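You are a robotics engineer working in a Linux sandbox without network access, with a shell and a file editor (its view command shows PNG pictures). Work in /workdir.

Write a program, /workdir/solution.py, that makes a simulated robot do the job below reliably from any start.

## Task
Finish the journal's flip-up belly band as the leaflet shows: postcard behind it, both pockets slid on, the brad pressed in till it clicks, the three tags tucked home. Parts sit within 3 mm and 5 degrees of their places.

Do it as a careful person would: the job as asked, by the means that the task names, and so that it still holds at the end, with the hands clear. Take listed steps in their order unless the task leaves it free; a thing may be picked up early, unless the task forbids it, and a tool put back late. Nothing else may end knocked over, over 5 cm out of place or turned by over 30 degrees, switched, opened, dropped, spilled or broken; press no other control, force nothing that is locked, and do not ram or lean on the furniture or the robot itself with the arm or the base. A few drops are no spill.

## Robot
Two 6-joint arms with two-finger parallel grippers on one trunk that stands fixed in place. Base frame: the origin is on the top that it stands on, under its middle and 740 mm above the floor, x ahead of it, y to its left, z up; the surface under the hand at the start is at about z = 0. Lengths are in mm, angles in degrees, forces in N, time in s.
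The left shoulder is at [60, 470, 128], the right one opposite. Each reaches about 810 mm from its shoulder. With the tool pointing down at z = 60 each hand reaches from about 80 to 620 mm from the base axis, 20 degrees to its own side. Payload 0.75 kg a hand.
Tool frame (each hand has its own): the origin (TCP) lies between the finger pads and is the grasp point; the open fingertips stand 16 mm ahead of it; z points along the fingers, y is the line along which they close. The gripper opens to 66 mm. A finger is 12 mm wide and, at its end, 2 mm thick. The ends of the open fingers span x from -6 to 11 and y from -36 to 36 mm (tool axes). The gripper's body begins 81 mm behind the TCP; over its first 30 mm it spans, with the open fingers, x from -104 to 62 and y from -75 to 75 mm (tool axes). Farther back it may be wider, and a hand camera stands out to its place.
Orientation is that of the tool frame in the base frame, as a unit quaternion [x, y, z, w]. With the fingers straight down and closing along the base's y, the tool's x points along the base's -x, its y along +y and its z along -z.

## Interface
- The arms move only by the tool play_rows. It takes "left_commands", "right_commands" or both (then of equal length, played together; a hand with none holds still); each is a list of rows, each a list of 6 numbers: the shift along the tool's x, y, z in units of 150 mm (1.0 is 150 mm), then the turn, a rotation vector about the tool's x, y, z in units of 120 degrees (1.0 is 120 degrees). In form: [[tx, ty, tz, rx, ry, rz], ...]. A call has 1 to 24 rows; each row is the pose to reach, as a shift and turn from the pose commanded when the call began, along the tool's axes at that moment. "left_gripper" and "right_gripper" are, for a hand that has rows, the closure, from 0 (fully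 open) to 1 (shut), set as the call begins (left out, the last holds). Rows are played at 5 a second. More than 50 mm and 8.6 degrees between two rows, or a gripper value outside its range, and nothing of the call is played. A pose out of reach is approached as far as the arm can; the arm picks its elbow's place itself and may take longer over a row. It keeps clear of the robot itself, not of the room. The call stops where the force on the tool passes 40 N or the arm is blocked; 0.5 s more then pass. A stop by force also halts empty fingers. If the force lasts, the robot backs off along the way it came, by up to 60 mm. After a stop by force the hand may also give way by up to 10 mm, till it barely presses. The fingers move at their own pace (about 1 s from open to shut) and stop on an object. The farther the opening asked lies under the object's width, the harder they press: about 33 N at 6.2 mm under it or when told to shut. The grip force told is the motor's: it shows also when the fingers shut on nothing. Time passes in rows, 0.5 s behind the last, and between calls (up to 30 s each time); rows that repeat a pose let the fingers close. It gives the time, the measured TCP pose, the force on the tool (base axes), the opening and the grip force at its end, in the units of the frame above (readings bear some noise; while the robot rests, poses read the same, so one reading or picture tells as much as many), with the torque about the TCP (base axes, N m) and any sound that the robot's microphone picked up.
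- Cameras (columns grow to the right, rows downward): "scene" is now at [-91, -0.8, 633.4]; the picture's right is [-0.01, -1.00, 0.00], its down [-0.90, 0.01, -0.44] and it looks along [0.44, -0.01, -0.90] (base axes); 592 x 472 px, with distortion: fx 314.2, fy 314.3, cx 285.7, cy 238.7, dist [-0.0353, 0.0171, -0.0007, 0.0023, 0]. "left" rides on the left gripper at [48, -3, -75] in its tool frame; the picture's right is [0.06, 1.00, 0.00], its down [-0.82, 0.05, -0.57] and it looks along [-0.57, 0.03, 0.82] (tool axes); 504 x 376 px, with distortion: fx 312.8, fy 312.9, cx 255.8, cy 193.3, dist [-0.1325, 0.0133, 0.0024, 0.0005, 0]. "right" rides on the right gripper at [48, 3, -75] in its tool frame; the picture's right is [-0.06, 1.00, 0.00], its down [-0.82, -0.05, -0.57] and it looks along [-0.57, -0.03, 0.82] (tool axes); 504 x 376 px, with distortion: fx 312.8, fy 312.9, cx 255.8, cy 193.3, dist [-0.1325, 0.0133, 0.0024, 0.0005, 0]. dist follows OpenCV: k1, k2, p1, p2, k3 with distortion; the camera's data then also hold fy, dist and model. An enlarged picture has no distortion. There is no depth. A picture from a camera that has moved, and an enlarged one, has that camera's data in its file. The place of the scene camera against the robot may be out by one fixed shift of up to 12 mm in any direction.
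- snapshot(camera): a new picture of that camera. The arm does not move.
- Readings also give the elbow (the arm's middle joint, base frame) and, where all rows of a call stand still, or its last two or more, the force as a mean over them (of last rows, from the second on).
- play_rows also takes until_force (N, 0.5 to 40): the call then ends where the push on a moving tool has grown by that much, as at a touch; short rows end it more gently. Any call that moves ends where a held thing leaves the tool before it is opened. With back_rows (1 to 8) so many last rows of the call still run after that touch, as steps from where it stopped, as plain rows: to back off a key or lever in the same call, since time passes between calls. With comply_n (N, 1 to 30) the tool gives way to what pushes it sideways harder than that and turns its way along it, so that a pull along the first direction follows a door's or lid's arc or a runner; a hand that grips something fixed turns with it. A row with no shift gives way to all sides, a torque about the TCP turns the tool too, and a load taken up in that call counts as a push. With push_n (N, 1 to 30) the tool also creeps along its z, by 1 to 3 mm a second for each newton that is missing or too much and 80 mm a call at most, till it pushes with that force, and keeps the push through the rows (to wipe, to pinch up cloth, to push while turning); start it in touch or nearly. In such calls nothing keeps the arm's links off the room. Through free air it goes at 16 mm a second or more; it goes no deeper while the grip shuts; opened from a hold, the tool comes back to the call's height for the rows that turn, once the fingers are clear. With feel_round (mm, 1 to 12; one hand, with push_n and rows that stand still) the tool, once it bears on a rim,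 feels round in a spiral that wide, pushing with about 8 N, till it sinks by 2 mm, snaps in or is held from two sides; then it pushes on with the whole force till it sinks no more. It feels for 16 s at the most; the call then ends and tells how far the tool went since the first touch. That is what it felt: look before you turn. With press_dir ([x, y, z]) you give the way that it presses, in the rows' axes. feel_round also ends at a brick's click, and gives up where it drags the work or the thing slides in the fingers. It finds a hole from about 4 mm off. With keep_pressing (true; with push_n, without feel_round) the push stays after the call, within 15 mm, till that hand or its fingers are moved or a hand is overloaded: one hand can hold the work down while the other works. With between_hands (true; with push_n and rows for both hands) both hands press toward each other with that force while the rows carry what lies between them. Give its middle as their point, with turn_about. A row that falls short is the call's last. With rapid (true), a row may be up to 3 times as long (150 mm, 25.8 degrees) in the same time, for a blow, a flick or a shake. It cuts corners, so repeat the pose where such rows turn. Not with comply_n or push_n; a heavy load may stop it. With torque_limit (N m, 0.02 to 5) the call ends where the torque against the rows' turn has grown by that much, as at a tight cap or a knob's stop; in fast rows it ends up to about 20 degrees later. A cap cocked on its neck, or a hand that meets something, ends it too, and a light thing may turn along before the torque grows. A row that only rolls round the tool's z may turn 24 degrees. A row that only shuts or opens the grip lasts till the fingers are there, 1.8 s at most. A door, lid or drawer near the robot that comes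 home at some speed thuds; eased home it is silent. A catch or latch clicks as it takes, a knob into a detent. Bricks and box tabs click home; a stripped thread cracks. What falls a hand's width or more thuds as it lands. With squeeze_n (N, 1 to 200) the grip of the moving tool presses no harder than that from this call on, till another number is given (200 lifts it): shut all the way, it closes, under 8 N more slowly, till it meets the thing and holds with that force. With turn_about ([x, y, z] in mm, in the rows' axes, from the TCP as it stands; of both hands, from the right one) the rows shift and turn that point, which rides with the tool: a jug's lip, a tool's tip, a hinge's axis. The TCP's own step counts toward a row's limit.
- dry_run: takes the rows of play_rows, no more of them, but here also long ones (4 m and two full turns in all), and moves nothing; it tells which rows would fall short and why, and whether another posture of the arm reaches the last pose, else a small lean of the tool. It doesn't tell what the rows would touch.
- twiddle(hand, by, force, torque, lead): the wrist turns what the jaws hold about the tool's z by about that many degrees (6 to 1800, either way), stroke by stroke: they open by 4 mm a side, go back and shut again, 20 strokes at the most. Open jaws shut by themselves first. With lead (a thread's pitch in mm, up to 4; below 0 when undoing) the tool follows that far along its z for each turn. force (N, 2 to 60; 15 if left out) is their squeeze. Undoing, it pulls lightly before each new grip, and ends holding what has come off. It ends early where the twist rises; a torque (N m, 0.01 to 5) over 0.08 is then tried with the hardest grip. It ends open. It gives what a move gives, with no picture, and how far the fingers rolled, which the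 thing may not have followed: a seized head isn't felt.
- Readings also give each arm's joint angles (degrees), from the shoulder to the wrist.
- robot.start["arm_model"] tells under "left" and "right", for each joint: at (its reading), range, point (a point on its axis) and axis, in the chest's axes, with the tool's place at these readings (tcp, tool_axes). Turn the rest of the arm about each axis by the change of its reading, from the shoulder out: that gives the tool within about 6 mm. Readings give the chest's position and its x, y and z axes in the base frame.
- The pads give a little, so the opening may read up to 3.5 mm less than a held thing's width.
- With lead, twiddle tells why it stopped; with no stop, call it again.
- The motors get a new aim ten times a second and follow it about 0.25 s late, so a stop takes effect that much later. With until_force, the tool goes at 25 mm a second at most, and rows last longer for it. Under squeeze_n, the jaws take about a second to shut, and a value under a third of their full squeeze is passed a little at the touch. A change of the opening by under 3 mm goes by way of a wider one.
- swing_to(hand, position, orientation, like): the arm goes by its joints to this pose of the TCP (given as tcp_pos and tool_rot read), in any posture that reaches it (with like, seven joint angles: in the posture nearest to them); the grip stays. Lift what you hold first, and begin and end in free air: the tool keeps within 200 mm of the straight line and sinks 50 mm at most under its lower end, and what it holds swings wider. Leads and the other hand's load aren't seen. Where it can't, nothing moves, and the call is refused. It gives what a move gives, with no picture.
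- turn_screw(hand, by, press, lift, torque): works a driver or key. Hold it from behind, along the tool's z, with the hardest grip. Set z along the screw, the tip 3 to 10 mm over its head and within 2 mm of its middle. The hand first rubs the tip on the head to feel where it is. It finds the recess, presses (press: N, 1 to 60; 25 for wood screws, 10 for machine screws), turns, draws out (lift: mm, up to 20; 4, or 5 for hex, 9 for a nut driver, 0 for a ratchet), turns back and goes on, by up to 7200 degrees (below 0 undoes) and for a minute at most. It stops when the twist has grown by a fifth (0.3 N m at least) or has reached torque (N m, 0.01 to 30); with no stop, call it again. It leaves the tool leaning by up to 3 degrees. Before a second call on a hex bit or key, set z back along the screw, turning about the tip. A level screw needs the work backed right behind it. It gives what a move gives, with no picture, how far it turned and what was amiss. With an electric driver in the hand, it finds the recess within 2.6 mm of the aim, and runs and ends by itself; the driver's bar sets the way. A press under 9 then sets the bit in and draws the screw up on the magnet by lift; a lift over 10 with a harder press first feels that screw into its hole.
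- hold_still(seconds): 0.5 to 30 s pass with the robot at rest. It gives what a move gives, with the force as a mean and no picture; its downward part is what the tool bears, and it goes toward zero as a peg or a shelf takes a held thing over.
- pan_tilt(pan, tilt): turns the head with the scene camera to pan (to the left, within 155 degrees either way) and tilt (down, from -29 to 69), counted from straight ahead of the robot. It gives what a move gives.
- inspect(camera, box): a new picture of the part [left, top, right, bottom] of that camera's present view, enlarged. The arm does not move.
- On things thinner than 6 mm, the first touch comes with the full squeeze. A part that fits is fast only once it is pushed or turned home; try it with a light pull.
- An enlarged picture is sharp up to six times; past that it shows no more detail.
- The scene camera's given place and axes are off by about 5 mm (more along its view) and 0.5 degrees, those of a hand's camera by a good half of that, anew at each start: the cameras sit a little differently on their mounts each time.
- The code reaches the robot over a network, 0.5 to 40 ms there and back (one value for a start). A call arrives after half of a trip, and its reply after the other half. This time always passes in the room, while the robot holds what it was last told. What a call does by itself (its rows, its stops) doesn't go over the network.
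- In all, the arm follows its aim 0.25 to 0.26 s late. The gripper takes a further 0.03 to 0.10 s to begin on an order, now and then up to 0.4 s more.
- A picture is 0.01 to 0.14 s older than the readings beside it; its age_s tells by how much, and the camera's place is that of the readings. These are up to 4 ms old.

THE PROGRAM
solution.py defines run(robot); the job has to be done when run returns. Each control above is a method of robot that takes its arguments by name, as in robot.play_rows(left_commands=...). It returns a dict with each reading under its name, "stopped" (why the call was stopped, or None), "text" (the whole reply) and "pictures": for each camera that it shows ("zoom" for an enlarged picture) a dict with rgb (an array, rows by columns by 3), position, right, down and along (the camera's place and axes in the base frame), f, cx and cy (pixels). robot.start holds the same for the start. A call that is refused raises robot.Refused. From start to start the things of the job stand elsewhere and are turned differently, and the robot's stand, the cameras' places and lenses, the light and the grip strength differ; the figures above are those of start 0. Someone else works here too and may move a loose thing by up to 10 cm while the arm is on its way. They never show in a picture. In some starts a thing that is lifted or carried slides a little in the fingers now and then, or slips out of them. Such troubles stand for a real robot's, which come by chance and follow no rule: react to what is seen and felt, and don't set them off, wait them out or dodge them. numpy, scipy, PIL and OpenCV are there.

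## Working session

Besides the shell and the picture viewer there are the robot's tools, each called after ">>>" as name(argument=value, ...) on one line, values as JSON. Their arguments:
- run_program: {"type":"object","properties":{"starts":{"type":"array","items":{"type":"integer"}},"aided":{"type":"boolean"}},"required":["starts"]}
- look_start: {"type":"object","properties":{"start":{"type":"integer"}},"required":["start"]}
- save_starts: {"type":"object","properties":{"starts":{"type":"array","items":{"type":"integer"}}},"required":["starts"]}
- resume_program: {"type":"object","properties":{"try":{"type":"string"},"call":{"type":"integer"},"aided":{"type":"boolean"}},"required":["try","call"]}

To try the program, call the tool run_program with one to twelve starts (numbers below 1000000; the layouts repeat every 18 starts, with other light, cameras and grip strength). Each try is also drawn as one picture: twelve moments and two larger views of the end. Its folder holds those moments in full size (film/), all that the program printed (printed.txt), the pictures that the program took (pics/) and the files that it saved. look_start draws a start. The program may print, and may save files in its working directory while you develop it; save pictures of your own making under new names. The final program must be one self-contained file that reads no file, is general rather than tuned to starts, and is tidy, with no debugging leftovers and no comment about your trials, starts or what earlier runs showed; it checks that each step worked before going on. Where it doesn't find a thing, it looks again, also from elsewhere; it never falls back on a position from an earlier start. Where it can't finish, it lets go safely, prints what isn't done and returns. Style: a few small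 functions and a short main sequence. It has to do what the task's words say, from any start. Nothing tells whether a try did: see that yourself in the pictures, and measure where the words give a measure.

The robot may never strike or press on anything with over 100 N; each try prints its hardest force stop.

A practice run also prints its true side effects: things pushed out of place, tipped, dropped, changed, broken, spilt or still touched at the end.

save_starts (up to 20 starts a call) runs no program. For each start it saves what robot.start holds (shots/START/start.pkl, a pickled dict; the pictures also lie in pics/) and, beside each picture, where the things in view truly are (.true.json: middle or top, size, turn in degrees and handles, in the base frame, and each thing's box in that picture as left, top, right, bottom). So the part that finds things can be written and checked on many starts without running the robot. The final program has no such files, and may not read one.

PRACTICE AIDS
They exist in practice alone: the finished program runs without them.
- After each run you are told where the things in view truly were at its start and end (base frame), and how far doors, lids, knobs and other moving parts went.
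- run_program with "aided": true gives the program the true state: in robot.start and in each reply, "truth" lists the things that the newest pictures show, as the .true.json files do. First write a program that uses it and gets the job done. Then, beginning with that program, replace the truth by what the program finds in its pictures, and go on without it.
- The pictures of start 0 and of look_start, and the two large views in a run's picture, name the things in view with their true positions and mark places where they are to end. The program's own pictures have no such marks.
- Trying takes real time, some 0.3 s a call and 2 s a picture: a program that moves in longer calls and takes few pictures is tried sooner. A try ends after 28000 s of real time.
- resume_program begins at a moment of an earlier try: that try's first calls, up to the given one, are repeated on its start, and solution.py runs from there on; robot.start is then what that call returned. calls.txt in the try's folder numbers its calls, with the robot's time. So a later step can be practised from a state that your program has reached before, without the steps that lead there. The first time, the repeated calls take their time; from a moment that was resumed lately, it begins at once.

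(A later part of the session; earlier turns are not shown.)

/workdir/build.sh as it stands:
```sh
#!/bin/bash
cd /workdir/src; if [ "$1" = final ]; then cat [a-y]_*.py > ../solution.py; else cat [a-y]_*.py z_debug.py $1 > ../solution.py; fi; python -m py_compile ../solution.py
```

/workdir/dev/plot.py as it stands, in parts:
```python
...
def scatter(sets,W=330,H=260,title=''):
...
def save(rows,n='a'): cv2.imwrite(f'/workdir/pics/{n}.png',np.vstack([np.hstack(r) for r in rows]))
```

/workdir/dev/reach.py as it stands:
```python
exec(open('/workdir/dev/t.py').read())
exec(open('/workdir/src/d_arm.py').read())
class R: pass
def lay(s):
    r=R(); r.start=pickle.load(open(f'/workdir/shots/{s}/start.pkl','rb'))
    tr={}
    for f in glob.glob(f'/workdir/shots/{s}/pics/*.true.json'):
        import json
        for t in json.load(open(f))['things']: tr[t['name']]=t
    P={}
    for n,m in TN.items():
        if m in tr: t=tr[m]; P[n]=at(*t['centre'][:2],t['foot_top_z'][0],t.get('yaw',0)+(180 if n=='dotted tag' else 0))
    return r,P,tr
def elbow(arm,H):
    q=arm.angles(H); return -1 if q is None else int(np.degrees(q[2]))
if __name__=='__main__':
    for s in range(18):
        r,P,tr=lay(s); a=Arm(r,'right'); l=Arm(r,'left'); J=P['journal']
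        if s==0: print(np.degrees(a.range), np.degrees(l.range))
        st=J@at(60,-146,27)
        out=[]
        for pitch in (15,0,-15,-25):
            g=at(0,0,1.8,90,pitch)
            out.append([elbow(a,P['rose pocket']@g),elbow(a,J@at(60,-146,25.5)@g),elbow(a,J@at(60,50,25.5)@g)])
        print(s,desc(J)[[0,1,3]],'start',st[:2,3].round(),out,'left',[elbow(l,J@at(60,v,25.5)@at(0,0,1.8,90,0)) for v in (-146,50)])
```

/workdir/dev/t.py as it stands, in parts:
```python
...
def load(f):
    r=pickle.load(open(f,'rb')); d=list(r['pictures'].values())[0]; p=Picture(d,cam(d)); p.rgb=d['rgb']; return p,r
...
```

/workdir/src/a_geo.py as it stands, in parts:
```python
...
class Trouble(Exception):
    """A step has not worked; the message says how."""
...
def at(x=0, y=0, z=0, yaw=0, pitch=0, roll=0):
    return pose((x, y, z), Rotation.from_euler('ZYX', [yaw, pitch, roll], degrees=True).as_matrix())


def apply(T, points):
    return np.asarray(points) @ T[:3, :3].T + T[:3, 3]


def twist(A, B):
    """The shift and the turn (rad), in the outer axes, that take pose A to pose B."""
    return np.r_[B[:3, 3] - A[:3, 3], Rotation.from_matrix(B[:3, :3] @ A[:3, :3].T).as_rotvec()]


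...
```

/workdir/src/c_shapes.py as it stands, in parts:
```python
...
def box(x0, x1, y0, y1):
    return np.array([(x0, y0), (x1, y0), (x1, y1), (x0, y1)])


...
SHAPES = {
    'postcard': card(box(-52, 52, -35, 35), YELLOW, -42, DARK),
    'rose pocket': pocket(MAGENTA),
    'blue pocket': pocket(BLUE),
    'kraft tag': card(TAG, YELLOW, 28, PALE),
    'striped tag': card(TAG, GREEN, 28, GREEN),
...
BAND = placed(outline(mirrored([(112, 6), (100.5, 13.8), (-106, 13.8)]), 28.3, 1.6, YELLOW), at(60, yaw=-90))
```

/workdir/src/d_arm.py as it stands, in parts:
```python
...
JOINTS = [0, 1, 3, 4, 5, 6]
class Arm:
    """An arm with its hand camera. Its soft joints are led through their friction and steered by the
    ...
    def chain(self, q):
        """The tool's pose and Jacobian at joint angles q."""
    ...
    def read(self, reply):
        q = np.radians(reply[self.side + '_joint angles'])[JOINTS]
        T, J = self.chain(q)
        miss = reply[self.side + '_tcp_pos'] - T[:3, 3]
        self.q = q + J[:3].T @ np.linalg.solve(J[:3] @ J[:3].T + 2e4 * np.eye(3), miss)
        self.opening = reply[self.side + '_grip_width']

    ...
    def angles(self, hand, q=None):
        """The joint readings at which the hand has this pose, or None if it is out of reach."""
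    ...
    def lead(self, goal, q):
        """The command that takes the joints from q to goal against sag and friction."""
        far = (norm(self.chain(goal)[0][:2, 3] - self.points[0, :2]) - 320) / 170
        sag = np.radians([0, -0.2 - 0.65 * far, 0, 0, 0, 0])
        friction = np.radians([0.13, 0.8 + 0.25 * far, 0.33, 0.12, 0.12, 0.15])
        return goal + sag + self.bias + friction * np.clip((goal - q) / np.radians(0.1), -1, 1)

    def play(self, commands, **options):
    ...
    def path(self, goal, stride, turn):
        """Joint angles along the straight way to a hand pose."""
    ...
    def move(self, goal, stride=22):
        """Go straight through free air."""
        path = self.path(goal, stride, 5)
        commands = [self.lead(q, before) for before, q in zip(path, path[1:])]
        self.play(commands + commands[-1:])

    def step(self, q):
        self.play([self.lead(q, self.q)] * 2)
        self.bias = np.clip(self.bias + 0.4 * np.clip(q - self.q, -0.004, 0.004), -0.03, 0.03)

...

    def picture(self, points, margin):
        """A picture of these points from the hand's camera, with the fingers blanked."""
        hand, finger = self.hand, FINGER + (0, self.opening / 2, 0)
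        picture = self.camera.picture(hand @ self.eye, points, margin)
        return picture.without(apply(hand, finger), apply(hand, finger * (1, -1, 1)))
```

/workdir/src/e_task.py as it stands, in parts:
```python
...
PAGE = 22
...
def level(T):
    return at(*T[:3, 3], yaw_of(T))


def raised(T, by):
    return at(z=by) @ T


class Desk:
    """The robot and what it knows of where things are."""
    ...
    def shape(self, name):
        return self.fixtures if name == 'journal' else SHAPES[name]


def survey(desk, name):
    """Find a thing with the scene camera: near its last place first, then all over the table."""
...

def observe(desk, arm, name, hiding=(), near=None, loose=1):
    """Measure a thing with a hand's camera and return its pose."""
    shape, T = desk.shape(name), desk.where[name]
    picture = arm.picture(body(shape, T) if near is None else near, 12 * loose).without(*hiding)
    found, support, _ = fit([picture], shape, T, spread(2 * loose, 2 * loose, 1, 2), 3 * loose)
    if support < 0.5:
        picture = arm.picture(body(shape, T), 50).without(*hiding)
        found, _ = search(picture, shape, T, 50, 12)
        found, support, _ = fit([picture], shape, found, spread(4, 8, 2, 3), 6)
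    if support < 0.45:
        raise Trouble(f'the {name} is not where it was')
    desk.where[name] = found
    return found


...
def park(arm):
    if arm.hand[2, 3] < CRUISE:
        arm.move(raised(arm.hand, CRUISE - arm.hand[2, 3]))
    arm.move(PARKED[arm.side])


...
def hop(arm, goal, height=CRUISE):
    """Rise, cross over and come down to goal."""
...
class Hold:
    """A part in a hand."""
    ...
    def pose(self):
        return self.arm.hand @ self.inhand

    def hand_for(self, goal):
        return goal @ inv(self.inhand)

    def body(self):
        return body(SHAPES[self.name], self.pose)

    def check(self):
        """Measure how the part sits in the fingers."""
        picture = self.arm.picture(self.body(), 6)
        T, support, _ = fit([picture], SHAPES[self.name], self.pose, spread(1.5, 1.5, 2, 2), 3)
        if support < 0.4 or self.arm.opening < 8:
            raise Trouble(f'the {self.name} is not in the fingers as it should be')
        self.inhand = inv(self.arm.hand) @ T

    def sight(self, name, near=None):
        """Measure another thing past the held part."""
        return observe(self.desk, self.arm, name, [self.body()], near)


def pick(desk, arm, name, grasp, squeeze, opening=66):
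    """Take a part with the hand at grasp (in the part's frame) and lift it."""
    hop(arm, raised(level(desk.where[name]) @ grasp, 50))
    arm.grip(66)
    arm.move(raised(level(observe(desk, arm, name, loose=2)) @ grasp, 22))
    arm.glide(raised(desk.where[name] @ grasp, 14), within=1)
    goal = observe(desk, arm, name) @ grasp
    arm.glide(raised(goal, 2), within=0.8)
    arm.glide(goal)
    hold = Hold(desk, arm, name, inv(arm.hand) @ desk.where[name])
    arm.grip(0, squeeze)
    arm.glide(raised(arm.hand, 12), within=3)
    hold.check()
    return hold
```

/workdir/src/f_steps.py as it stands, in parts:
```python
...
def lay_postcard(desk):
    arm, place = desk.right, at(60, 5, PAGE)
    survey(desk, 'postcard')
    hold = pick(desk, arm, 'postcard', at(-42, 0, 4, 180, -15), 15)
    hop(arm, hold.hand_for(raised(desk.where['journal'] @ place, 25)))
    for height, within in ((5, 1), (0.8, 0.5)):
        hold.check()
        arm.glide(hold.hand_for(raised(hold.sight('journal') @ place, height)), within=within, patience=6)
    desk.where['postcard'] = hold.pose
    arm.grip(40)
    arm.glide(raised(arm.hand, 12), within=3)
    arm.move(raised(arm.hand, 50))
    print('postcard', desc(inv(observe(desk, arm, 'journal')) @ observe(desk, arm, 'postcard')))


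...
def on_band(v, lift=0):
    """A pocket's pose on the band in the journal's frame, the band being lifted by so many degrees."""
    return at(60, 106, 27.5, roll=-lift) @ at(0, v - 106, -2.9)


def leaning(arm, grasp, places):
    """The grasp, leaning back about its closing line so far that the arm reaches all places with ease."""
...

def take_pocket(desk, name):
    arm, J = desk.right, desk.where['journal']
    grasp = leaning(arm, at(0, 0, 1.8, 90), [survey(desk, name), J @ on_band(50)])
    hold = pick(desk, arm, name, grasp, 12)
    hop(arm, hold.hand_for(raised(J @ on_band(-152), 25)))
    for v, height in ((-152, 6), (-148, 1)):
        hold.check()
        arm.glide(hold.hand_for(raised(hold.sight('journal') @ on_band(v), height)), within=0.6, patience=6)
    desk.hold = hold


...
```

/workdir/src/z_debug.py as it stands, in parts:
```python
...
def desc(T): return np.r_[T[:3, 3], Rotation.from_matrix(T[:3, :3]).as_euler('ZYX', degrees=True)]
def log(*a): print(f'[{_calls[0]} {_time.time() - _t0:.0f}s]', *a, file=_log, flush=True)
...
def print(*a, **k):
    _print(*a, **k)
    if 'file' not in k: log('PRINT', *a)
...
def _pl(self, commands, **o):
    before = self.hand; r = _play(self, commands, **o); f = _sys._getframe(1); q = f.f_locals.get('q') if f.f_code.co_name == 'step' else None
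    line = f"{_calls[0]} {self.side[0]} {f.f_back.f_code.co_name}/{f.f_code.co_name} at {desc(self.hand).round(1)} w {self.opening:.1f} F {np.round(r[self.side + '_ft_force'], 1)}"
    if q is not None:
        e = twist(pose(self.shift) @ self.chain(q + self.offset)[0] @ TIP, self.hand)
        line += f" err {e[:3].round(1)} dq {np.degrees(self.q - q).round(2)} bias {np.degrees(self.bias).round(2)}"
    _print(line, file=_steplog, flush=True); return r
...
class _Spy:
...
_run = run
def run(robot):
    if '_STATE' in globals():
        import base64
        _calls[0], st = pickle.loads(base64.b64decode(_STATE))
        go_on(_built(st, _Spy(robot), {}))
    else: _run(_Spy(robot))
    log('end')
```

```bash
cd /workdir; for r in 011 012 013 014 015 016; do echo $r $(ls runs/${r}_start1 | head -8) $(wc -l < runs/${r}_start1/calls.txt); done; ls dev; cat dev/plot.py
```

```text
011 calls.txt film film.png log.pkl pics printed.txt solution.py 284
012 calls.txt film film.png log.pkl pics printed.txt solution.py 273
013 calls.txt film film.png pics printed.txt solution.py 4
014 calls.txt film film.png log.pkl pics printed.txt solution.py 154
015 calls.txt film film.png log.pkl pics printed.txt solution.py 208
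016 calls.txt film film.png log.pkl pics printed.txt solution.py 434
c1.py
c2.py
c3.py
carm.py
e1.py
e2.py
e3.py
e4.py
e5.py
e6.py
e7.py
e8.py
err.pkl
grid.py
kin.py
leafmap.png
lib0.py
lib1.py
m1.py
map.png
mont.py
p1.py
p2.py
plot.py
reach.py
show.py
sub.py
t.py
t1.py
t2.py
t3.py
t4.py
t5.py
vis0.py
import numpy as np,cv2
def scatter(sets,W=330,H=260,title=''):
    im=np.full((H,W,3),255,np.uint8); X=np.concatenate([s[0] for s in sets]);Y=np.concatenate([s[1] for s in sets])
    x0,x1,y0,y1=X.min(),X.max()+1e-9,Y.min(),Y.max()+1e-9
    f=lambda x,y:(int(35+(x-x0)/(x1-x0)*(W-45)),int(H-20-(y-y0)/(y1-y0)*(H-40)))
    for a,b,ax in((x0,x1,0),(y0,y1,1)):
        st=10**np.floor(np.log10((b-a)/2)); st*=1 if (b-a)/st<7 else 2 if (b-a)/st<14 else 5
        for t in np.arange(np.ceil(a/st),b/st)*st:
            p,q=(f(t,y0),f(t,y1)) if ax==0 else (f(x0,t),f(x1,t))
            cv2.line(im,p,q,(215,215,215),1); cv2.putText(im,'%g'%round(t,4),(p[0]-10,p[1]+14) if ax==0 else (0,p[1]+4),0,.35,(0,0,0),1)
    for s,c in zip(sets,[(255,0,0),(0,0,255),(0,160,0),(0,140,255),(160,0,160),(0,0,0)]):
        for x,y in zip(*s): cv2.circle(im,f(x,y),2,c,-1)
    cv2.putText(im,title,(40,12),0,.45,(0,0,0),1); return im
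def save(rows,n='a'): cv2.imwrite(f'/workdir/pics/{n}.png',np.vstack([np.hstack(r) for r in rows]))
```

```bash
cd /workdir; cat dev/c2.py | head -60; echo ------; sed -n '/^def run/,$p' runs/012_start1/solution.py; echo -----;  sed -n '/^def run/,$p' runs/016_start1/solution.py
```

```text
from vis0 import *
D='../runs/010_start1/'
def model(q):
    g=type('o',(),q); m={}; Z=g.Z
    m['cF']=[(-122,-118,g.cz),(122,-118,g.cz)]; m['cR']=[(122,-118,g.cz),(122,100,g.cz)]; m['cF0']=[(-122,-118,0),(122,-118,0)]; m['cR0']=[(122,-118,0),(122,118,0)]
    for s,n in((1,'r'),(-1,'l')):
        m[n+'F']=[(s*g.u0,-g.V,Z),(s*g.u1,-g.V,Z)]; m[n+'B']=[(s*g.u0,g.V,Z),(s*(g.u1 if s<0 else 44),g.V,Z)]
        m[n+'O']=[(s*g.u1,-g.V,Z),(s*g.u1,g.V,Z)]; m[n+'I']=[(s*g.u0,-g.V,Z),(s*g.u0,g.V,Z)]
        for t,z in(('t',g.bz),('b',g.bz-g.bt)):
            m['b'+n+t]=[(g.bu+s*g.bw,g.bv+g.bc,z),(g.bu+s*g.bw,100,z)]
            m['c'+n+t]=[(g.bu+s*g.bw,g.bv+g.bc,z),(g.bu+s*g.be,g.bv,z)]
    m['rB2']=[(78,g.V,Z),(g.u1,g.V,Z)]
    m['et']=[(g.bu-g.be,g.bv,g.bz),(g.bu+g.be,g.bv,g.bz)]
    for i in range(8):
        m[f'h{i}']=[(g.bu+g.hr*np.cos(a),g.hv+g.hr*np.sin(a),g.bz) for a in (np.pi/4*i-.2,np.pi/4*i+.2)]
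    c=[(g.gu,g.gv-28,g.gz),(g.gu+48,g.gv-28,g.gz),(g.gu+48,g.gv+28,g.gz),(g.gu,g.gv+28,g.gz)]
    for i in range(4): m[f'g{i}']=[c[i],c[(i+1)%4]]
    m['gb1']=[c[1][:2]+(Z,),c[2][:2]+(Z,)]; m['gb0']=[c[0][:2]+(Z,),c[1][:2]+(Z,)]
    return m
par=dict(Z=24,cz=3,u0=3.5,u1=117,V=114,bu=60,bw=13.3,bv=-111,bc=12,be=6,bz=29,bt=1.8,hr=3.2,hv=-93,gu=-91.5,gv=-60,gz=28.1)
L=lambda n:load(D+n+'.pkl')[0]
J=pose([256,48,0],Rz(-98))
pg='rF lF rB lB rB2 rO lO rI lI'.split(); bd='brt blt crt clt et'.split(); ho=[f'h{i}' for i in range(8)]; gr='g0 g1 g2 g3'.split()
Ts=[J@pose([-4.5,-7,0])]
pics=[(L(f's{i}'),0,pg+'cF cR'.split()+bd+gr) for i in range(4)]
calib2(pics,Ts,model,par,'Z u0 u1 V bu bw bv bc be gu gv'.split(),(1.5,1,.7,.5))
print(Ts[0][:3,3])
ta=L('taz0')
Ts.append(pnp(ta,[(73.3,-99,29),(66,-111,29),(54,-111,29),(46.7,-99,29),(60,-93,29),(73.3,-99,27.2),(-43.5,-88,28.1),(-43.5,-32,28.1),(-117,-114,24)],[(261,114),(342.5,133.5),(339,167),(258,188.5),(214,156),(261,103.5),(218,320),(-10,322),(317,365)]))
pics+=[(ta,1,'rF lF lO rI brt blt brb crt crb clt g1 gb1'.split()+ho),(L('ta'),1,'rF lF lO rO brt blt cR0'.split())]
calib2(pics,Ts,model,par,[],(1,.6),out='a',show=[0,4,5])
calib2(pics,Ts,model,par,[k for k in par if k not in('cz',)],(.6,.4,.3,.3),out='a',show=[0,4,5])
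------
def run(robot):
    np.set_printoptions(precision=2,suppress=True,linewidth=200)
    L,R=JArm(robot,'left'),JArm(robot,'right')
    L.go(pose(L.T[:3,3]*[1,1,0]+[0,0,280],DOWN)); L.go(pose([200,420,280],DOWN))
    d=np.radians([.17,1.1,.45,.25,.25,.3])
    log=[]
    P=[200,-20,90]
    R.go(pose(P,DOWN),hold=3); q0=R.C.ik(pose(P,DOWN),R.q)
    for k in range(4):
        sg=1-2*(k%2)
        for t in range(60):
            c=q0+sg*(d+np.radians(.03)*(t-30))
            r=R.play([c]); log.append(dict(k=k,c=c,qr=R.qr.copy(),t=r['time'],F=R.F,T=R.T))
    for t in range(30):
        r=R.play([c]); log.append(dict(k=4,c=c,qr=R.qr.copy(),t=r['time'],F=R.F,T=R.T))
    pickle.dump(log,open('log.pkl','wb'))
-----
def run(robot):
    L,R=CArm(robot,'left'),CArm(robot,'right')
    L.go(pose(L.T[:3,3]*[1,1,0]+[0,0,280],DOWN)); L.go(pose([200,420,280],DOWN))
    log={}
    for k,(eps,gain,rows,fr) in enumerate([(.1,.4,2,1),(.2,.4,2,1),(.1,.25,2,.8),(.3,.3,5,1)]):
        rng=np.random.default_rng(0); E=log[k]=[]
        P=np.array([130,-20,90.]); R.bias=np.zeros(6)
        R.go(pose(P,DOWN),hold=3)
        for t in range(6):
            T=pose(P+rng.uniform(-4,4,3),DOWN)
            for i in range(12): E.append(R.step(T,eps,gain,rows,fr))
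        for t in range(10): E.append(R.step(pose(T[:3,3]+[1.5*t,0,0],DOWN),eps,gain,rows,fr))
        for t in range(25): E.append(R.step(pose(T[:3,3]+[15+5*t,0,0],DOWN),eps,gain,rows,fr))
        print(np.degrees(R.bias).round(2))
    pickle.dump(log,open('log.pkl','wb'))
```

```bash
cd /workdir; cat > src/x1.py <<'EOF'

def run(robot):
    desk = Desk(robot); arm = desk.right
    desk.left.move(at(-90) @ desk.left.hand); park(desk.left)
    rng = np.random.default_rng(1); data = []
    for k, g in enumerate([at(130, 30, 80, -10), at(220, -130, 80, 85, -15), at(370, -150, 80, 0)]):
        arm.move(raised(g, 60)); arm.move(g); q0 = arm.angles(g, arm.q)
        for t in range(70):
            q = arm.q
            want = q0 + np.radians(rng.normal(0, 0.35, 6))
            c = arm.lead(want, q)
            r = arm.play([c] * (2 if t < 50 else 5))
            data.append(dict(k=k, t=t, c=c, q0=q, q=arm.q, raw=r['right_joint angles'], F=r['right_ft_force'], M=r['right_torque'], p=r['right_tcp_pos'], rot=r['right_tool_rot']))
    pickle.dump(data, open('log.pkl', 'wb'))
EOF
./build.sh x1.py
```

```text
(no output)
```

>>> run_program(starts=[0,5], aided=true)

```text
start 0: the program ran to its end; ended at 255 s after 218 calls; force stops 0; side effects: none; picture: runs/026_start0/film.png
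truly, at the start (base frame, mm): open journal middle [281.0, 88.0, 14.0], turned -102.0 degrees; fern postcard middle [219.0, -160.0, 20.0], turned -95.0 degrees; rose pocket middle [383.0, -143.0, 20.0], turned -95.0 degrees; blue pocket middle [303.0, -136.0, 20.0], turned -95.0 degrees; kraft button tag middle [388.0, -249.0, 20.0], turned -95.0 degrees; striped button tag middle [330.0, -244.0, 20.0], turned -95.0 degrees; dotted button tag middle [273.0, -239.0, 20.0], turned -95.0 degrees; brass brad middle [200.0, -258.0, 20.0], turned -95.0 degrees; belly band middle [382.0, 5.0, 132.0], turned to 97.0 degrees (shut 0.0, open 150.0); belly band leaflet middle [571.0, 194.0, 133.0], turned -93.0 degrees; ephemera board middle [298.0, -196.0, 10.0], turned -95.0 degrees
truly, at the end (base frame, mm): open journal middle [281.0, 88.0, 14.0], turned -102.0 degrees; fern postcard middle [219.0, -160.0, 20.0], turned -95.0 degrees; rose pocket middle [383.0, -143.0, 20.0], turned -95.0 degrees; blue pocket middle [303.0, -136.0, 20.0], turned -95.0 degrees; kraft button tag middle [388.0, -249.0, 20.0], turned -95.0 degrees; striped button tag middle [330.0, -244.0, 20.0], turned -95.0 degrees; dotted button tag middle [273.0, -239.0, 20.0], turned -95.0 degrees; brass brad middle [200.0, -258.0, 20.0], turned -95.0 degrees; ephemera board middle [298.0, -196.0, 10.0], turned -95.0 degrees; belly band middle [382.0, 5.0, 132.0], turned to 97.0 degrees (shut 0.0, open 150.0); pink toddler t-shirt middle [338.0, 555.0, 23.0]; belly band leaflet middle [571.0, 194.0, 133.0], turned -93.0 degrees
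truly, parts that move: belly band turns from 0 (shut) to 150 (open) degrees: 97 at the start, 97 to 97 on the way, 97 at the end

start 5: the program ran to its end; ended at 253 s after 218 calls; force stops 0; side effects: none; picture: runs/026_start5/film.png
truly, at the start (base frame, mm): open journal middle [219.0, 80.0, 14.0], turned -98.0 degrees; fern postcard middle [175.0, -182.0, 20.0], turned -88.0 degrees; rose pocket middle [336.0, -146.0, 20.0], turned -88.0 degrees; blue pocket middle [256.0, -149.0, 20.0], turned -88.0 degrees; kraft button tag middle [353.0, -251.0, 20.0], turned -88.0 degrees; striped button tag middle [295.0, -253.0, 20.0], turned -88.0 degrees; dotted button tag middle [237.0, -255.0, 20.0], turned -88.0 degrees; brass brad middle [167.0, -282.0, 20.0], turned -88.0 degrees; belly band middle [326.0, 5.0, 132.0], turned to 97.0 degrees (shut 0.0, open 150.0); ephemera board middle [258.0, -209.0, 10.0], turned -88.0 degrees; belly band leaflet middle [502.0, 242.0, 133.0], turned -88.0 degrees
truly, at the end (base frame, mm): open journal middle [219.0, 80.0, 14.0], turned -98.0 degrees; fern postcard middle [175.0, -182.0, 20.0], turned -88.0 degrees; rose pocket middle [336.0, -146.0, 20.0], turned -88.0 degrees; blue pocket middle [256.0, -149.0, 20.0], turned -88.0 degrees; kraft button tag middle [353.0, -251.0, 20.0], turned -88.0 degrees; striped button tag middle [295.0, -253.0, 20.0], turned -88.0 degrees; dotted button tag middle [237.0, -255.0, 20.0], turned -88.0 degrees; brass brad middle [167.0, -282.0, 20.0], turned -88.0 degrees; ephemera board middle [258.0, -209.0, 10.0], turned -88.0 degrees; belly band middle [326.0, 5.0, 132.0], turned to 97.0 degrees (shut 0.0, open 150.0); pink toddler t-shirt middle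 [288.0, 556.0, 23.0]; belly band leaflet middle [502.0, 242.0, 133.0], turned -88.0 degrees
truly, parts that move: belly band turns from 0 (shut) to 150 (open) degrees: 97 at the start, 97 to 97 on the way, 97 at the end
```

```bash
cd /workdir; cat > /tmp/f.py <<'EOF'
import sys,pickle,numpy as np; sys.path.insert(0,'dev'); from plot import *
rows=[]
for s,k in((0,0),(0,2),(5,0),(5,1)):
    D=[d for d in pickle.load(open(f'runs/026_start{s}/log.pkl','rb')) if d['k']==k]
    c,q0,q,t=(np.array([d[x] for d in D]) for x in('c','q0','q','t')); c,q0,q=map(np.degrees,(c,q0,q))
    rows.append([scatter([((q-q0)[m,j],(c-q)[m,j]) for m in(t<50,t>=50)],300,240,f's{s} k{k} j{j}') for j in range(6)])
save(rows)
EOF
python /tmp/f.py
```

```text
(no output)
```

View /workdir/pics/a.png

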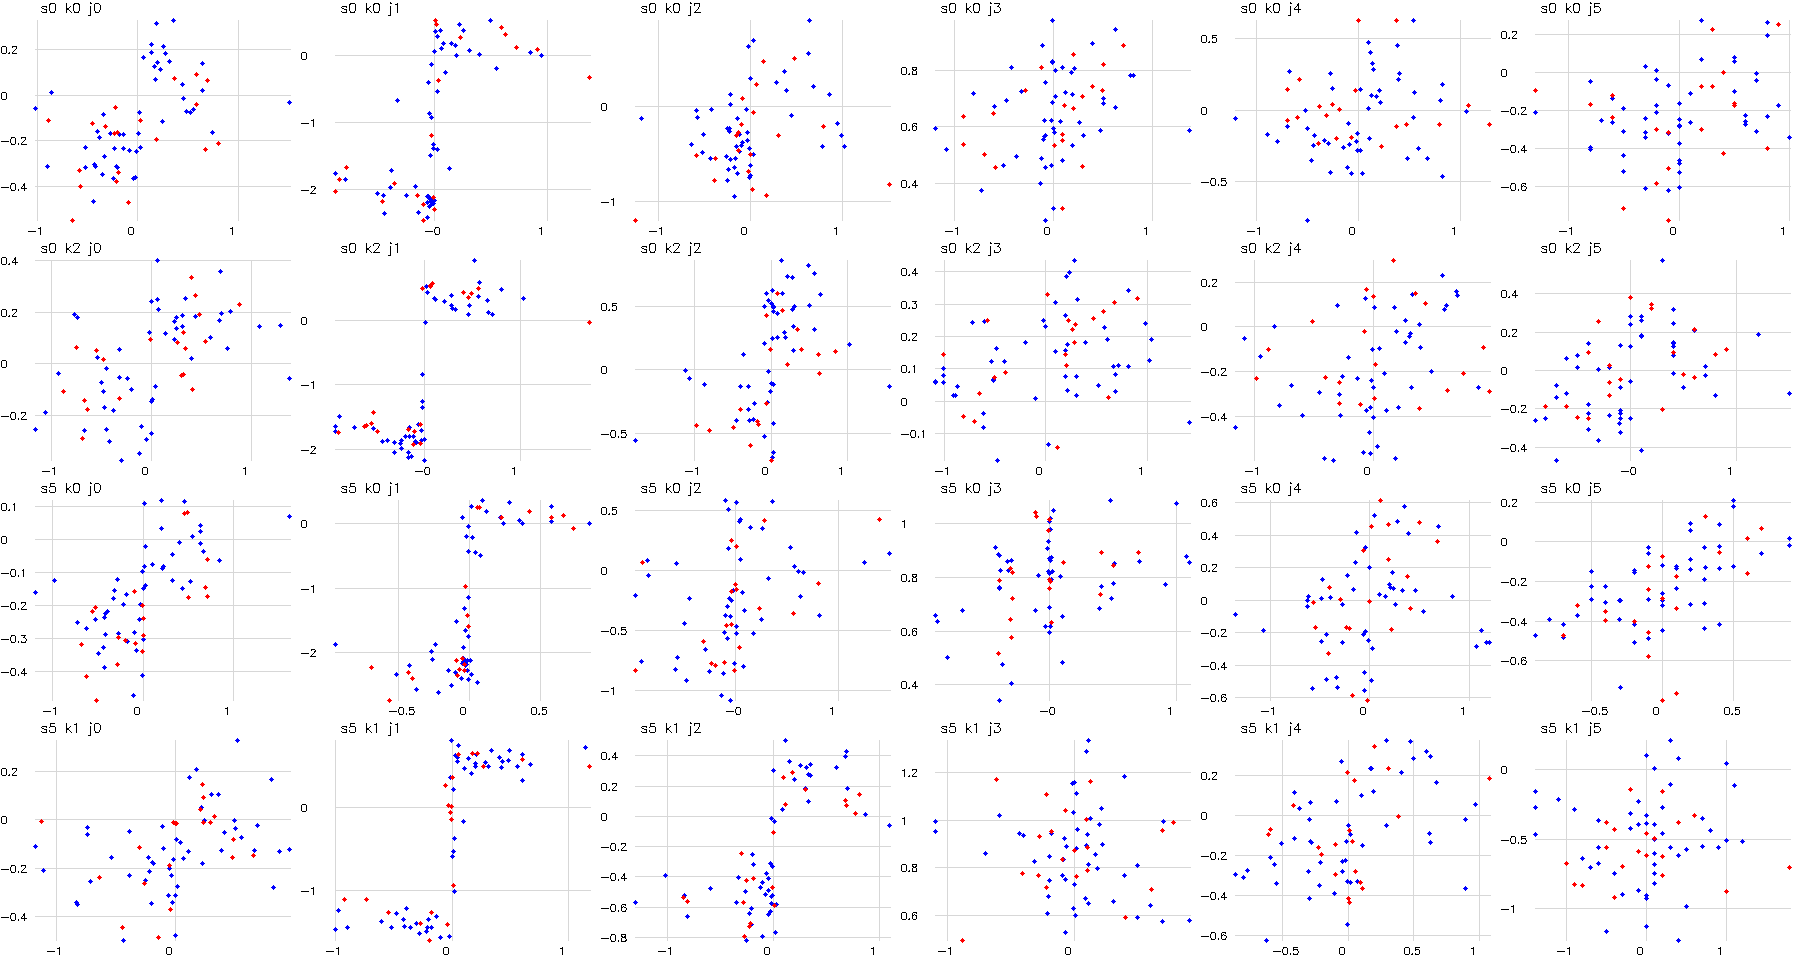

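```bash
cd /workdir; cat > /tmp/f.py <<'EOF'
import sys,pickle,numpy as np; sys.path.insert(0,'dev'); from plot import *
np.set_printoptions(precision=2,suppress=True,linewidth=200)
for s,k in((0,0),(0,2),(5,0),(5,1)):
    D=[d for d in pickle.load(open(f'runs/026_start{s}/log.pkl','rb')) if d['k']==k]
    c,q0,q,t=(np.array([d[x] for d in D]) for x in('c','q0','q','t')); c,q0,q=map(np.degrees,(c,q0,q))
    dc=np.diff(c,axis=0); c,q0,q=c[1:],q0[1:],q[1:]
    print(s,k)
    for j in range(6):
        A=np.c_[np.ones(len(c)),np.clip((q-q0)/.05,-1,1)[:,j],(q-q0),dc,c[:,j]-c[:,j].mean()]; y=(c-q)[:,j]
        x=np.linalg.lstsq(A,y,rcond=None)[0]; x2=np.linalg.lstsq(A[:,:2],y,rcond=None)[0]
        print(j,x[:2],x[2:8],x[8:14],x[14:],'sd %.2f -> %.2f'%((y-A[:,:2]@x2).std(),(y-A@x).std()))
L=pickle.load(open('runs/012_start1/log.pkl','rb'))
c=np.degrees([d['c'] for d in L]); q=np.array([d['qr'] for d in L]); q=np.degrees(q) if abs(q).max()<7 else q
if q.shape[1]==7: q=q[:,[0,1,3,4,5,6]]
k=np.array([d['k'] for d in L])
im=[scatter([(c[k==i,j],q[k==i,j]) for i in range(5)],560,420,f'j{j}') for j in range(6)]
save([im[:3],im[3:]])
EOF
python /tmp/f.py
```

```text
0 0
0 [-0.11  0.23] [-0.42 -0.03 -0.01  0.25 -0.04 -0.12] [ 0.14  0.    0.02 -0.17  0.03  0.13] [0.05] sd 0.14 -> 0.11
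1 [-1.04  0.17] [ 0.21 -0.89 -0.03  0.18  0.25 -0.16] [-0.14  0.09  0.05 -0.18 -0.2   0.13] [0.91] sd 0.63 -> 0.23
2 [-0.26  0.03] [-0.4  -0.06 -0.65 -0.15 -0.07  0.07] [ 0.29  0.01  0.2   0.08  0.05 -0.04] [0.75] sd 0.39 -> 0.24
3 [0.65 0.02] [-0.05 -0.   -0.01 -0.5  -0.07  0.03] [ 0.03 -0.    0.01  0.42  0.04 -0.01] [0.17] sd 0.14 -> 0.08
4 [-0.04  0.01] [ 0.27 -0.01  0.02  0.15 -0.44 -0.04] [-0.21  0.   -0.   -0.1   0.37  0.05] [0.27] sd 0.26 -> 0.18
5 [-0.22  0.07] [-0.06 -0.04 -0.02  0.19  0.02 -0.43] [ 0.03  0.    0.01 -0.14  0.    0.44] [0.02] sd 0.21 -> 0.16
0 2
0 [0.01 0.1 ] [-0.43 -0.04 -0.04  0.17  0.01  0.05] [ 0.25  0.    0.01 -0.15 -0.01 -0.05] [0.21] sd 0.14 -> 0.11
1 [-0.84  0.42] [-0.07 -0.63  0.11 -0.    0.05  0.12] [ 0.05  0.1  -0.07  0.   -0.05 -0.1 ] [0.63] sd 0.38 -> 0.24
2 [0.08 0.19] [ 0.12 -0.01 -0.5   0.03  0.06  0.03] [-0.06 -0.04  0.28 -0.02  0.06  0.01] [0.27] sd 0.33 -> 0.24
3 [0.12 0.05] [-0.1   0.05 -0.02 -0.44 -0.03  0.19] [ 0.09 -0.01  0.02  0.42  0.05 -0.11] [-0.03] sd 0.12 -> 0.08
4 [-0.18  0.07] [-0.25  0.01  0.07 -0.03 -0.47  0.08] [ 0.15  0.02 -0.05  0.03  0.4  -0.06] [0.1] sd 0.21 -> 0.14
5 [-0.    0.07] [-0.17  0.02 -0.06 -0.05  0.01 -0.47] [ 0.11 -0.01  0.01  0.06 -0.02  0.36] [0.11] sd 0.18 -> 0.14
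5 0
0 [-0.16  0.1 ] [-0.31 -0.03  0.03  0.09  0.1  -0.07] [ 0.27  0.    0.   -0.08 -0.08  0.06] [0.02] sd 0.10 -> 0.07
1 [-1.31  0.1 ] [ 0.3  -0.59  0.06 -0.15  0.06 -0.19] [-0.18  0.08 -0.    0.1  -0.06  0.07] [0.87] sd 0.63 -> 0.22
2 [-0.26 -0.01] [-0.2  -0.07 -0.56 -0.14 -0.07  0.22] [ 0.13  0.    0.32  0.08 -0.03 -0.1 ] [0.57] sd 0.40 -> 0.24
3 [0.79 0.  ] [-0.14  0.04  0.02 -0.44  0.01  0.15] [ 0.08 -0.   -0.02  0.44  0.04 -0.09] [0.13] sd 0.15 -> 0.09
4 [-0.01  0.09] [-0.12 -0.04  0.05  0.08 -0.4  -0.17] [ 0.12  0.02 -0.04 -0.03  0.38  0.07] [0.06] sd 0.28 -> 0.21
5 [-0.24  0.08] [-0.08  0.05 -0.06 -0.07  0.04 -0.6 ] [ 0.09 -0.    0.05  0.06 -0.06  0.39] [0.24] sd 0.19 -> 0.10
5 1
0 [-0.13  0.11] [-0.38  0.03 -0.02  0.1   0.05 -0.05] [ 0.29  0.   -0.01 -0.03 -0.01  0.06] [0.06] sd 0.14 -> 0.10
1 [-0.31  0.13] [-0.06 -0.38 -0.05 -0.07  0.01 -0.02] [-0.01  0.16 -0.01  0.05  0.03 -0.02] [0.6] sd 0.41 -> 0.19
2 [-0.22  0.15] [ 0.01  0.03 -0.37  0.04  0.08  0.01] [ 0.01 -0.02  0.23 -0.   -0.06  0.01] [0.33] sd 0.20 -> 0.11
3 [0.86 0.02] [-0.12 -0.01 -0.01 -0.45  0.01  0.1 ] [ 0.1  -0.01  0.02  0.37  0.   -0.07] [0.11] sd 0.18 -> 0.11
4 [-0.09  0.03] [-0.01  0.07  0.05 -0.02 -0.43 -0.01] [ 0.02 -0.   -0.02 -0.01  0.39  0.02] [0.2] sd 0.22 -> 0.12
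5 [-0.51  0.03] [-0.1   0.04  0.02 -0.05 -0.02 -0.47] [ 0.05  0.   -0.04  0.14  0.01  0.46] [0.15] sd 0.30 -> 0.18
```

View /workdir/pics/a.png

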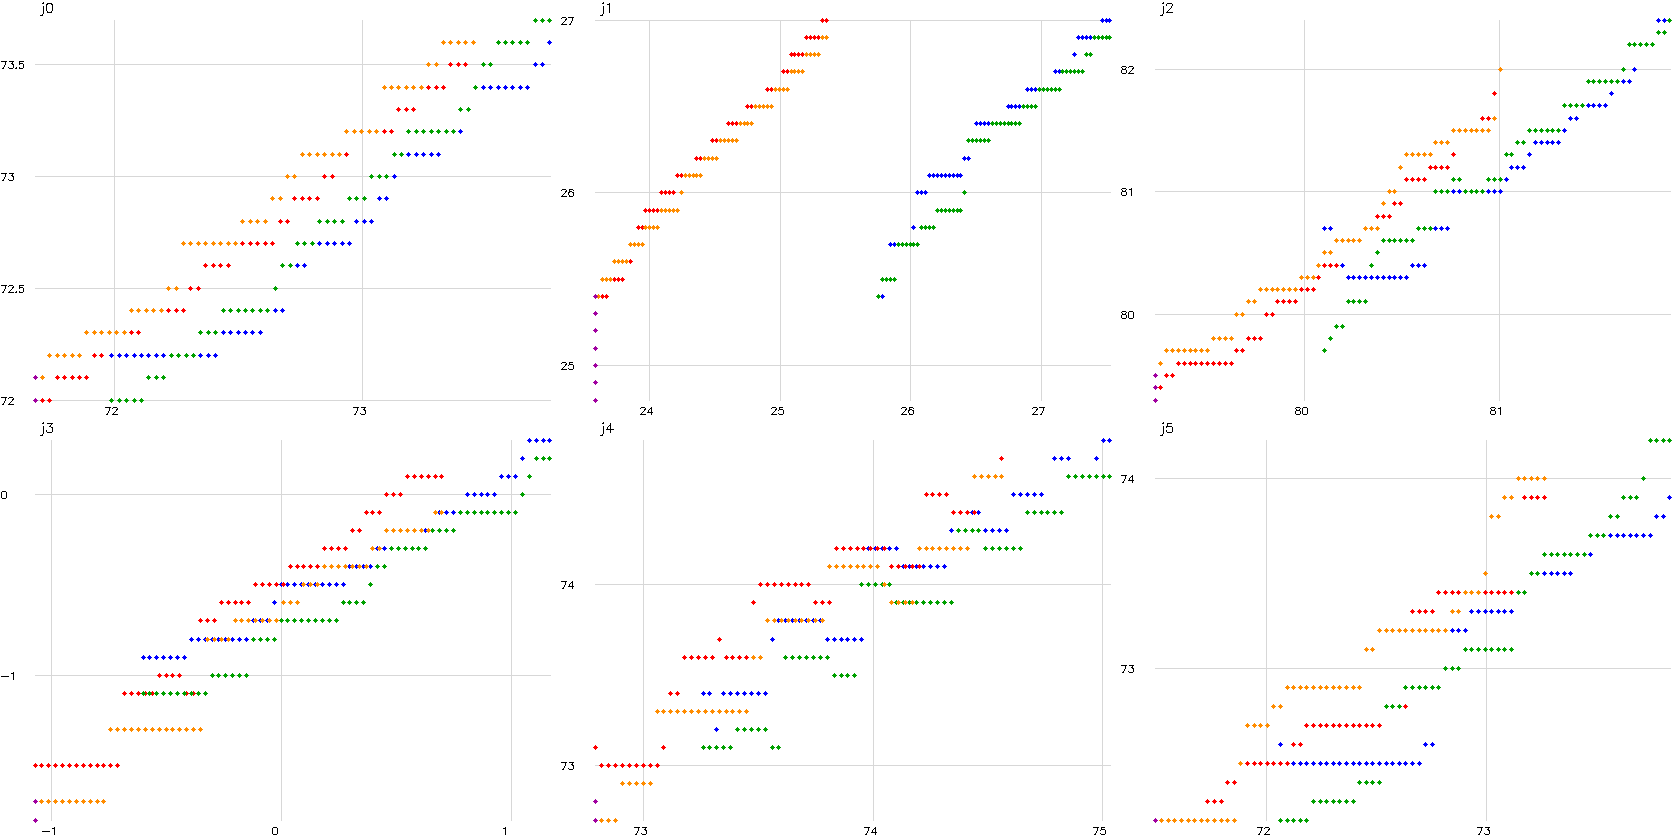

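```bash
cd /workdir; cat > /tmp/f.py <<'EOF'
__name__='x'
exec(open('/workdir/dev/reach.py').read())
import sys; sys.path.insert(0,'dev'); from plot import *
for s,k in((0,0),(0,2),(5,1)):
    r,_,_=lay(s); a=Arm(r,'right')
    D=[d for d in pickle.load(open(f'runs/026_start{s}/log.pkl','rb')) if d['k']==k]
    M=np.array([twist(a.chain(np.radians(d['raw'])[JOINTS])[0],pose(d['p'],Rotation.from_quat(d['rot']).as_matrix())) for d in D]); M[:,3:]*=57.3
    print(M.mean(0),M.std(0))
    # joint torques from force readings
    tau=np.array([a.chain(d['q'])[1].T@np.r_[d['F'],np.array(d['M'])*1000] for d in D])/1000
    e=np.degrees([d['c']-d['q'] for d in D]); print('corr',[round(np.corrcoef(tau[:,j],e[:,j])[0,1],2) for j in range(6)],[round(np.polyfit(e[:,j],tau[:,j],1)[0],2) for j in range(6)])
    if k==0: save([[scatter([(e[:,j],tau[:,j])],300,260,f'j{j}') for j in range(6)]])
L=pickle.load(open('runs/012_start1/log.pkl','rb'))
for d in L[60:85]: print(np.degrees(d['c']).round(2),np.degrees(d['qr']).round(1),d['T'][:3,3])
EOF
python /tmp/f.py
```

```text
[ 0.13  0.01 -0.14 -0.02  0.01 -0.  ] [0.3  0.2  0.32 0.07 0.05 0.05]
corr [np.float64(-0.42), np.float64(-0.33), np.float64(-0.42), np.float64(-0.03), np.float64(-0.07), np.float64(-0.03)] [np.float64(-0.6), np.float64(-0.16), np.float64(-1.12), np.float64(-0.02), np.float64(-0.21), np.float64(-0.0)]
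[ 0.03  0.07 -0.08  0.   -0.    0.  ] [0.26 0.23 0.3  0.06 0.06 0.05]
corr [np.float64(-0.25), np.float64(-0.37), np.float64(-0.73), np.float64(-0.1), np.float64(0.06), np.float64(-0.19)] [np.float64(-0.36), np.float64(-0.21), np.float64(-1.94), np.float64(-0.09), np.float64(0.18), np.float64(-0.02)]
[ 0.08 -0.1  -0.17 -0.   -0.01  0.  ] [0.23 0.2  0.26 0.06 0.06 0.06]
corr [np.float64(-0.08), np.float64(-0.51), np.float64(-0.86), np.float64(0.06), np.float64(-0.03), np.float64(-0.31)] [np.float64(-0.09), np.float64(-0.27), np.float64(-2.3), np.float64(0.03), np.float64(-0.07), np.float64(-0.02)]
[73.45 25.35 81.    0.7  74.56 73.26] [73.6 27.  82.   0.1 74.7 73.9] [189.9 -28.5  71.5]
[73.42 25.32 80.97  0.67 74.53 73.23] [73.5 27.  81.8  0.1 74.6 73.9] [190.6 -27.3  72.9]
[73.39 25.29 80.94  0.64 74.5  73.2 ] [73.5 26.9 81.6  0.1 74.6 73.9] [191.2 -26.7  73.7]
[73.36 25.26 80.91  0.61 74.47 73.17] [73.5 26.9 81.6  0.1 74.6 73.9] [191.3 -26.6  74.1]
[73.33 25.23 80.88  0.58 74.44 73.14] [73.4 26.9 81.5  0.1 74.4 73.4] [192.3 -25.5  74.4]
[73.3  25.2  80.85  0.55 74.41 73.11] [73.4 26.9 81.5  0.1 74.4 73.4] [192.6 -25.4  74.7]
[73.27 25.17 80.82  0.52 74.38 73.08] [73.4 26.8 81.5  0.  74.4 73.4] [192.7 -25.4  75.1]
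[73.24 25.14 80.79  0.49 74.35 73.05] [73.4 26.8 81.5  0.  74.4 73.4] [192.8 -25.3  75.4]
[73.21 25.11 80.76  0.46 74.32 73.02] [73.3 26.8 81.3  0.  74.5 73.4] [193.6 -24.9  76.5]
[73.18 25.08 80.73  0.43 74.29 72.99] [73.3 26.8 81.2 -0.1 74.5 73.4] [193.9 -24.8  76.8]
[73.15 25.05 80.7   0.4  74.26 72.96] [73.3 26.7 81.2 -0.1 74.5 73.4] [194.1 -24.6  77.2]
[73.12 25.02 80.67  0.37 74.23 72.93] [73.2 26.7 81.2 -0.1 74.5 73.4] [194.6 -24.7  77.4]
[73.09 24.99 80.64  0.34 74.2  72.9 ] [73.2 26.6 81.2 -0.2 74.1 73.4] [195.5 -23.4  78.3]
[73.06 24.96 80.61  0.31 74.17 72.87] [73.2 26.6 81.1 -0.2 74.1 73.4] [195.8 -23.4  78.6]
[73.03 24.93 80.58  0.28 74.14 72.84] [73.2 26.6 81.1 -0.3 74.1 73.4] [195.9 -23.4  78.8]
[73.   24.9  80.55  0.25 74.11 72.81] [73.2 26.6 81.1 -0.3 74.1 73.4] [196.  -23.3  79.1]
[72.97 24.87 80.52  0.22 74.08 72.78] [73.2 26.5 81.1 -0.3 74.1 73.4] [196.3 -23.1  79.3]
[72.94 24.84 80.49  0.19 74.05 72.75] [73.1 26.5 80.9 -0.3 74.2 73.3] [197.  -22.8  80.4]
[72.91 24.81 80.46  0.16 74.02 72.72] [73.1 26.5 80.9 -0.4 74.2 73.3] [197.3 -22.8  80.7]
[72.88 24.78 80.43  0.13 73.99 72.69] [73.  26.5 80.8 -0.4 74.2 73.3] [198.1 -22.6  81.1]
[72.85 24.75 80.4   0.1  73.96 72.66] [73.  26.5 80.8 -0.4 74.2 73.3] [198.3 -22.4  81.5]
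[72.82 24.72 80.37  0.07 73.93 72.63] [72.9 26.4 80.8 -0.4 74.2 72.8] [198.7 -22.3  81.7]
[72.79 24.69 80.34  0.04 73.9  72.6 ] [72.9 26.4 80.7 -0.4 74.2 72.8] [198.9 -22.2  82.1]
[72.76 24.66 80.31  0.01 73.87 72.57] [72.9 26.4 80.7 -0.5 74.2 72.8] [199.5 -22.1  82.6]
[72.73 24.63 80.28 -0.02 73.84 72.54] [72.9 26.4 80.6 -0.5 74.2 72.8] [199.6 -22.   83. ]
```

```bash
cd /workdir; python - <<'EOF'
import sys; sys.path.insert(0,'dev'); from sub import sub
s=open('src/d_arm.py').read()
i=s.index('    def step(self, q):'); j=s.index('    def picture(self')
s=s[:i]+'''    def step(self, q, learn=0.4):
        self.play([self.lead(q, self.q)] * 2)
        self.bias = np.clip(self.bias + learn * np.clip(q - self.q, -0.004, 0.004), -0.03, 0.03)

    def glide(self, goal, stride=5, within=0.5, patience=8):
        """Go straight in short, checked steps, then settle till the hand is within so many mm."""
        path = self.path(goal, stride, 2)
        for q in path[1:]:
            self.step(q)
        for _ in range(patience):
            if norm(twist(self.hand, goal) * [0.7, 0.7, 1, 30, 30, 30]) < within:
                break
            self.step(path[-1])

    def nudge(self, goal):
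        """Lean towards a pose that may lie in a contact; the soft joints keep the push light."""
        self.step(self.path(goal, 50, 20)[-1], learn=0)

    def grip(self, opening, squeeze=200):
        """Set the opening (mm); 0 shuts the fingers with that squeeze (N)."""
        for _ in range(6):
            before = self.opening
            self.play([self.aim] * 2, squeeze_n=squeeze, **{self.side + '_gripper': 1 - opening / 66})
            if abs(self.opening - opening) < 1 or self.grasp > min(squeeze, 20) / 2 and before - self.opening < 1:
                break

'''+s[j:]
s=s.replace("self.opening = reply[self.side + '_grip_width']","self.opening, self.grasp = reply[self.side + '_grip_width'], reply[self.side + '_grip_force']")
open('src/d_arm.py','w').write(s)
s=open('src/e_task.py').read()
i=s.index('def pick(desk')
s=s[:i]+'''def pick(desk, arm, name, grasp, squeeze, opening):
    """Take a part with the hand at grasp (in the part's frame) and lift it."""
    hop(arm, raised(level(desk.where[name]) @ grasp, 50))
    arm.grip(66)
    arm.move(raised(level(observe(desk, arm, name, loose=2)) @ grasp, 15))
    goal = observe(desk, arm, name) @ grasp
    arm.grip(opening)
    arm.glide(raised(goal, 9), within=1.2)
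    arm.glide(raised(goal, 2), within=1)
    arm.glide(goal)
    hold = Hold(desk, arm, name, inv(arm.hand) @ desk.where[name])
    arm.grip(0, squeeze)
    arm.move(raised(arm.hand, 20), stride=5)
    hold.check()
    return hold
'''
open('src/e_task.py','w').write(s)
sub('e_task.py',("""def observe(desk, arm, name, hiding=(), near=None, loose=1):""","def observe(desk, arm, name, hiding=(), near=None, loose=1, shape=None):"),
("shape, T = desk.shape(name), desk.where[name]\n    picture = arm","shape, T = SHAPES[name] if shape is None else shape, desk.where[name]\n    picture = arm"),
("def sight(self, name, near=None):","def sight(self, name, near=None, shape=None):"),("[self.body()], near)","[self.body()], near, shape=shape)"))
s=open('src/f_steps.py').read()
s=s.replace("at(-42, 0, 4, 180, -15), 15)","at(-42, 0, 4.5, 180, -15), 15, 26)").replace("arm.grip(40)\n    arm.glide(raised(arm.hand, 12), within=3)\n    arm.move(raised(arm.hand, 50))","arm.grip(30)\n    arm.move(raised(arm.hand, 60), stride=10)\n    arm.grip(66)")
i=s.index('def take_pocket')
s=s[:i]+'''MOUTH = -140.5


def take_pocket(desk, name):
    arm, J = desk.right, desk.where['journal']
    grasp = leaning(arm, at(0, 0, 1.8, 90), [survey(desk, name), J @ on_band(50)])
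    hold = pick(desk, arm, name, grasp, 12, 66)
    hop(arm, hold.hand_for(raised(J @ on_band(MOUTH - 10), 12)))
    hold.check()
    arm.glide(hold.hand_for(raised(hold.sight('journal') @ on_band(MOUTH - 8), 1.5)), within=1)
    desk.hold = hold


def thread(desk):
    hold, arm = desk.hold, desk.right
    both = np.vstack([SHAPES['journal'], BAND])
    hold.check()
    J = hold.sight('journal', apply(desk.where['journal'], box(0, 120, -120, -30) @ np.eye(2, 3) + (0, 0, PAGE)), both)
    arm.glide(hold.hand_for(raised(J @ on_band(MOUTH - 2), 1.2)), within=0.7)
    for height in np.linspace(1.2, -1.8, 7):
        arm.nudge(hold.hand_for(raised(J @ on_band(MOUTH + 5), height)))
        log('thread', height, desc(inv(J @ on_band(MOUTH)) @ hold.pose))
        if (inv(J) @ hold.pose)[1, 3] > MOUTH + 3:
            break
    else:
        raise Trouble('the pocket does not go onto the band')
    arm.glide(hold.hand_for(J @ on_band(MOUTH + 20, 0.3)), within=2)
    hold.check()
    log('journal moved', desc(inv(J) @ hold.sight('journal')))


def slide(desk, v):
    hold, arm = desk.hold, desk.right
    for waypoint in (-90, -50, -10, 25):
        if waypoint < v - 5:
            arm.move(hold.hand_for(desk.where['journal'] @ on_band(waypoint, 2)), stride=6)
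            hold.check()
            log('slide', desc(inv(hold.sight('journal') @ on_band(waypoint, 2)) @ hold.pose))
    arm.move(hold.hand_for(desk.where['journal'] @ on_band(v, 1)), stride=5)
    hold.check()
    arm.glide(hold.hand_for(hold.sight('journal') @ on_band(v, 0.2)), within=0.7)
    desk.where[hold.name] = hold.pose
    arm.grip(66)
    arm.move(raised(arm.hand, 60), stride=8)
    print(hold.name, desc(inv(observe(desk, arm, 'journal')) @ observe(desk, arm, hold.name)))


def take_rose(desk):
    take_pocket(desk, 'rose pocket')


def slide_rose(desk):
    thread(desk)
    slide(desk, 50)
    park(desk.right)


def take_blue(desk):
    take_pocket(desk, 'blue pocket')


def slide_blue(desk):
    thread(desk)
    slide(desk, -40)
    park(desk.right)


STEPS = [get_ready, lay_postcard, fold_band, take_rose, slide_rose, take_blue, slide_blue]


def run(robot):
    desk = Desk(robot)
    for step in STEPS:
        step(desk)
'''
open('src/f_steps.py','w').write(s)
sub('z_debug.py',('''w {self.opening:.1f} F''','''w {self.opening:.1f} g {self.grasp:.0f} F'''),
("    else: _run(_Spy(robot))\n","    else:\n        try: _run(_Spy(robot))\n        except Trouble as e: print('TROUBLE', e)\n"))
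EOF
./build.sh
```

```text
(no output)
```

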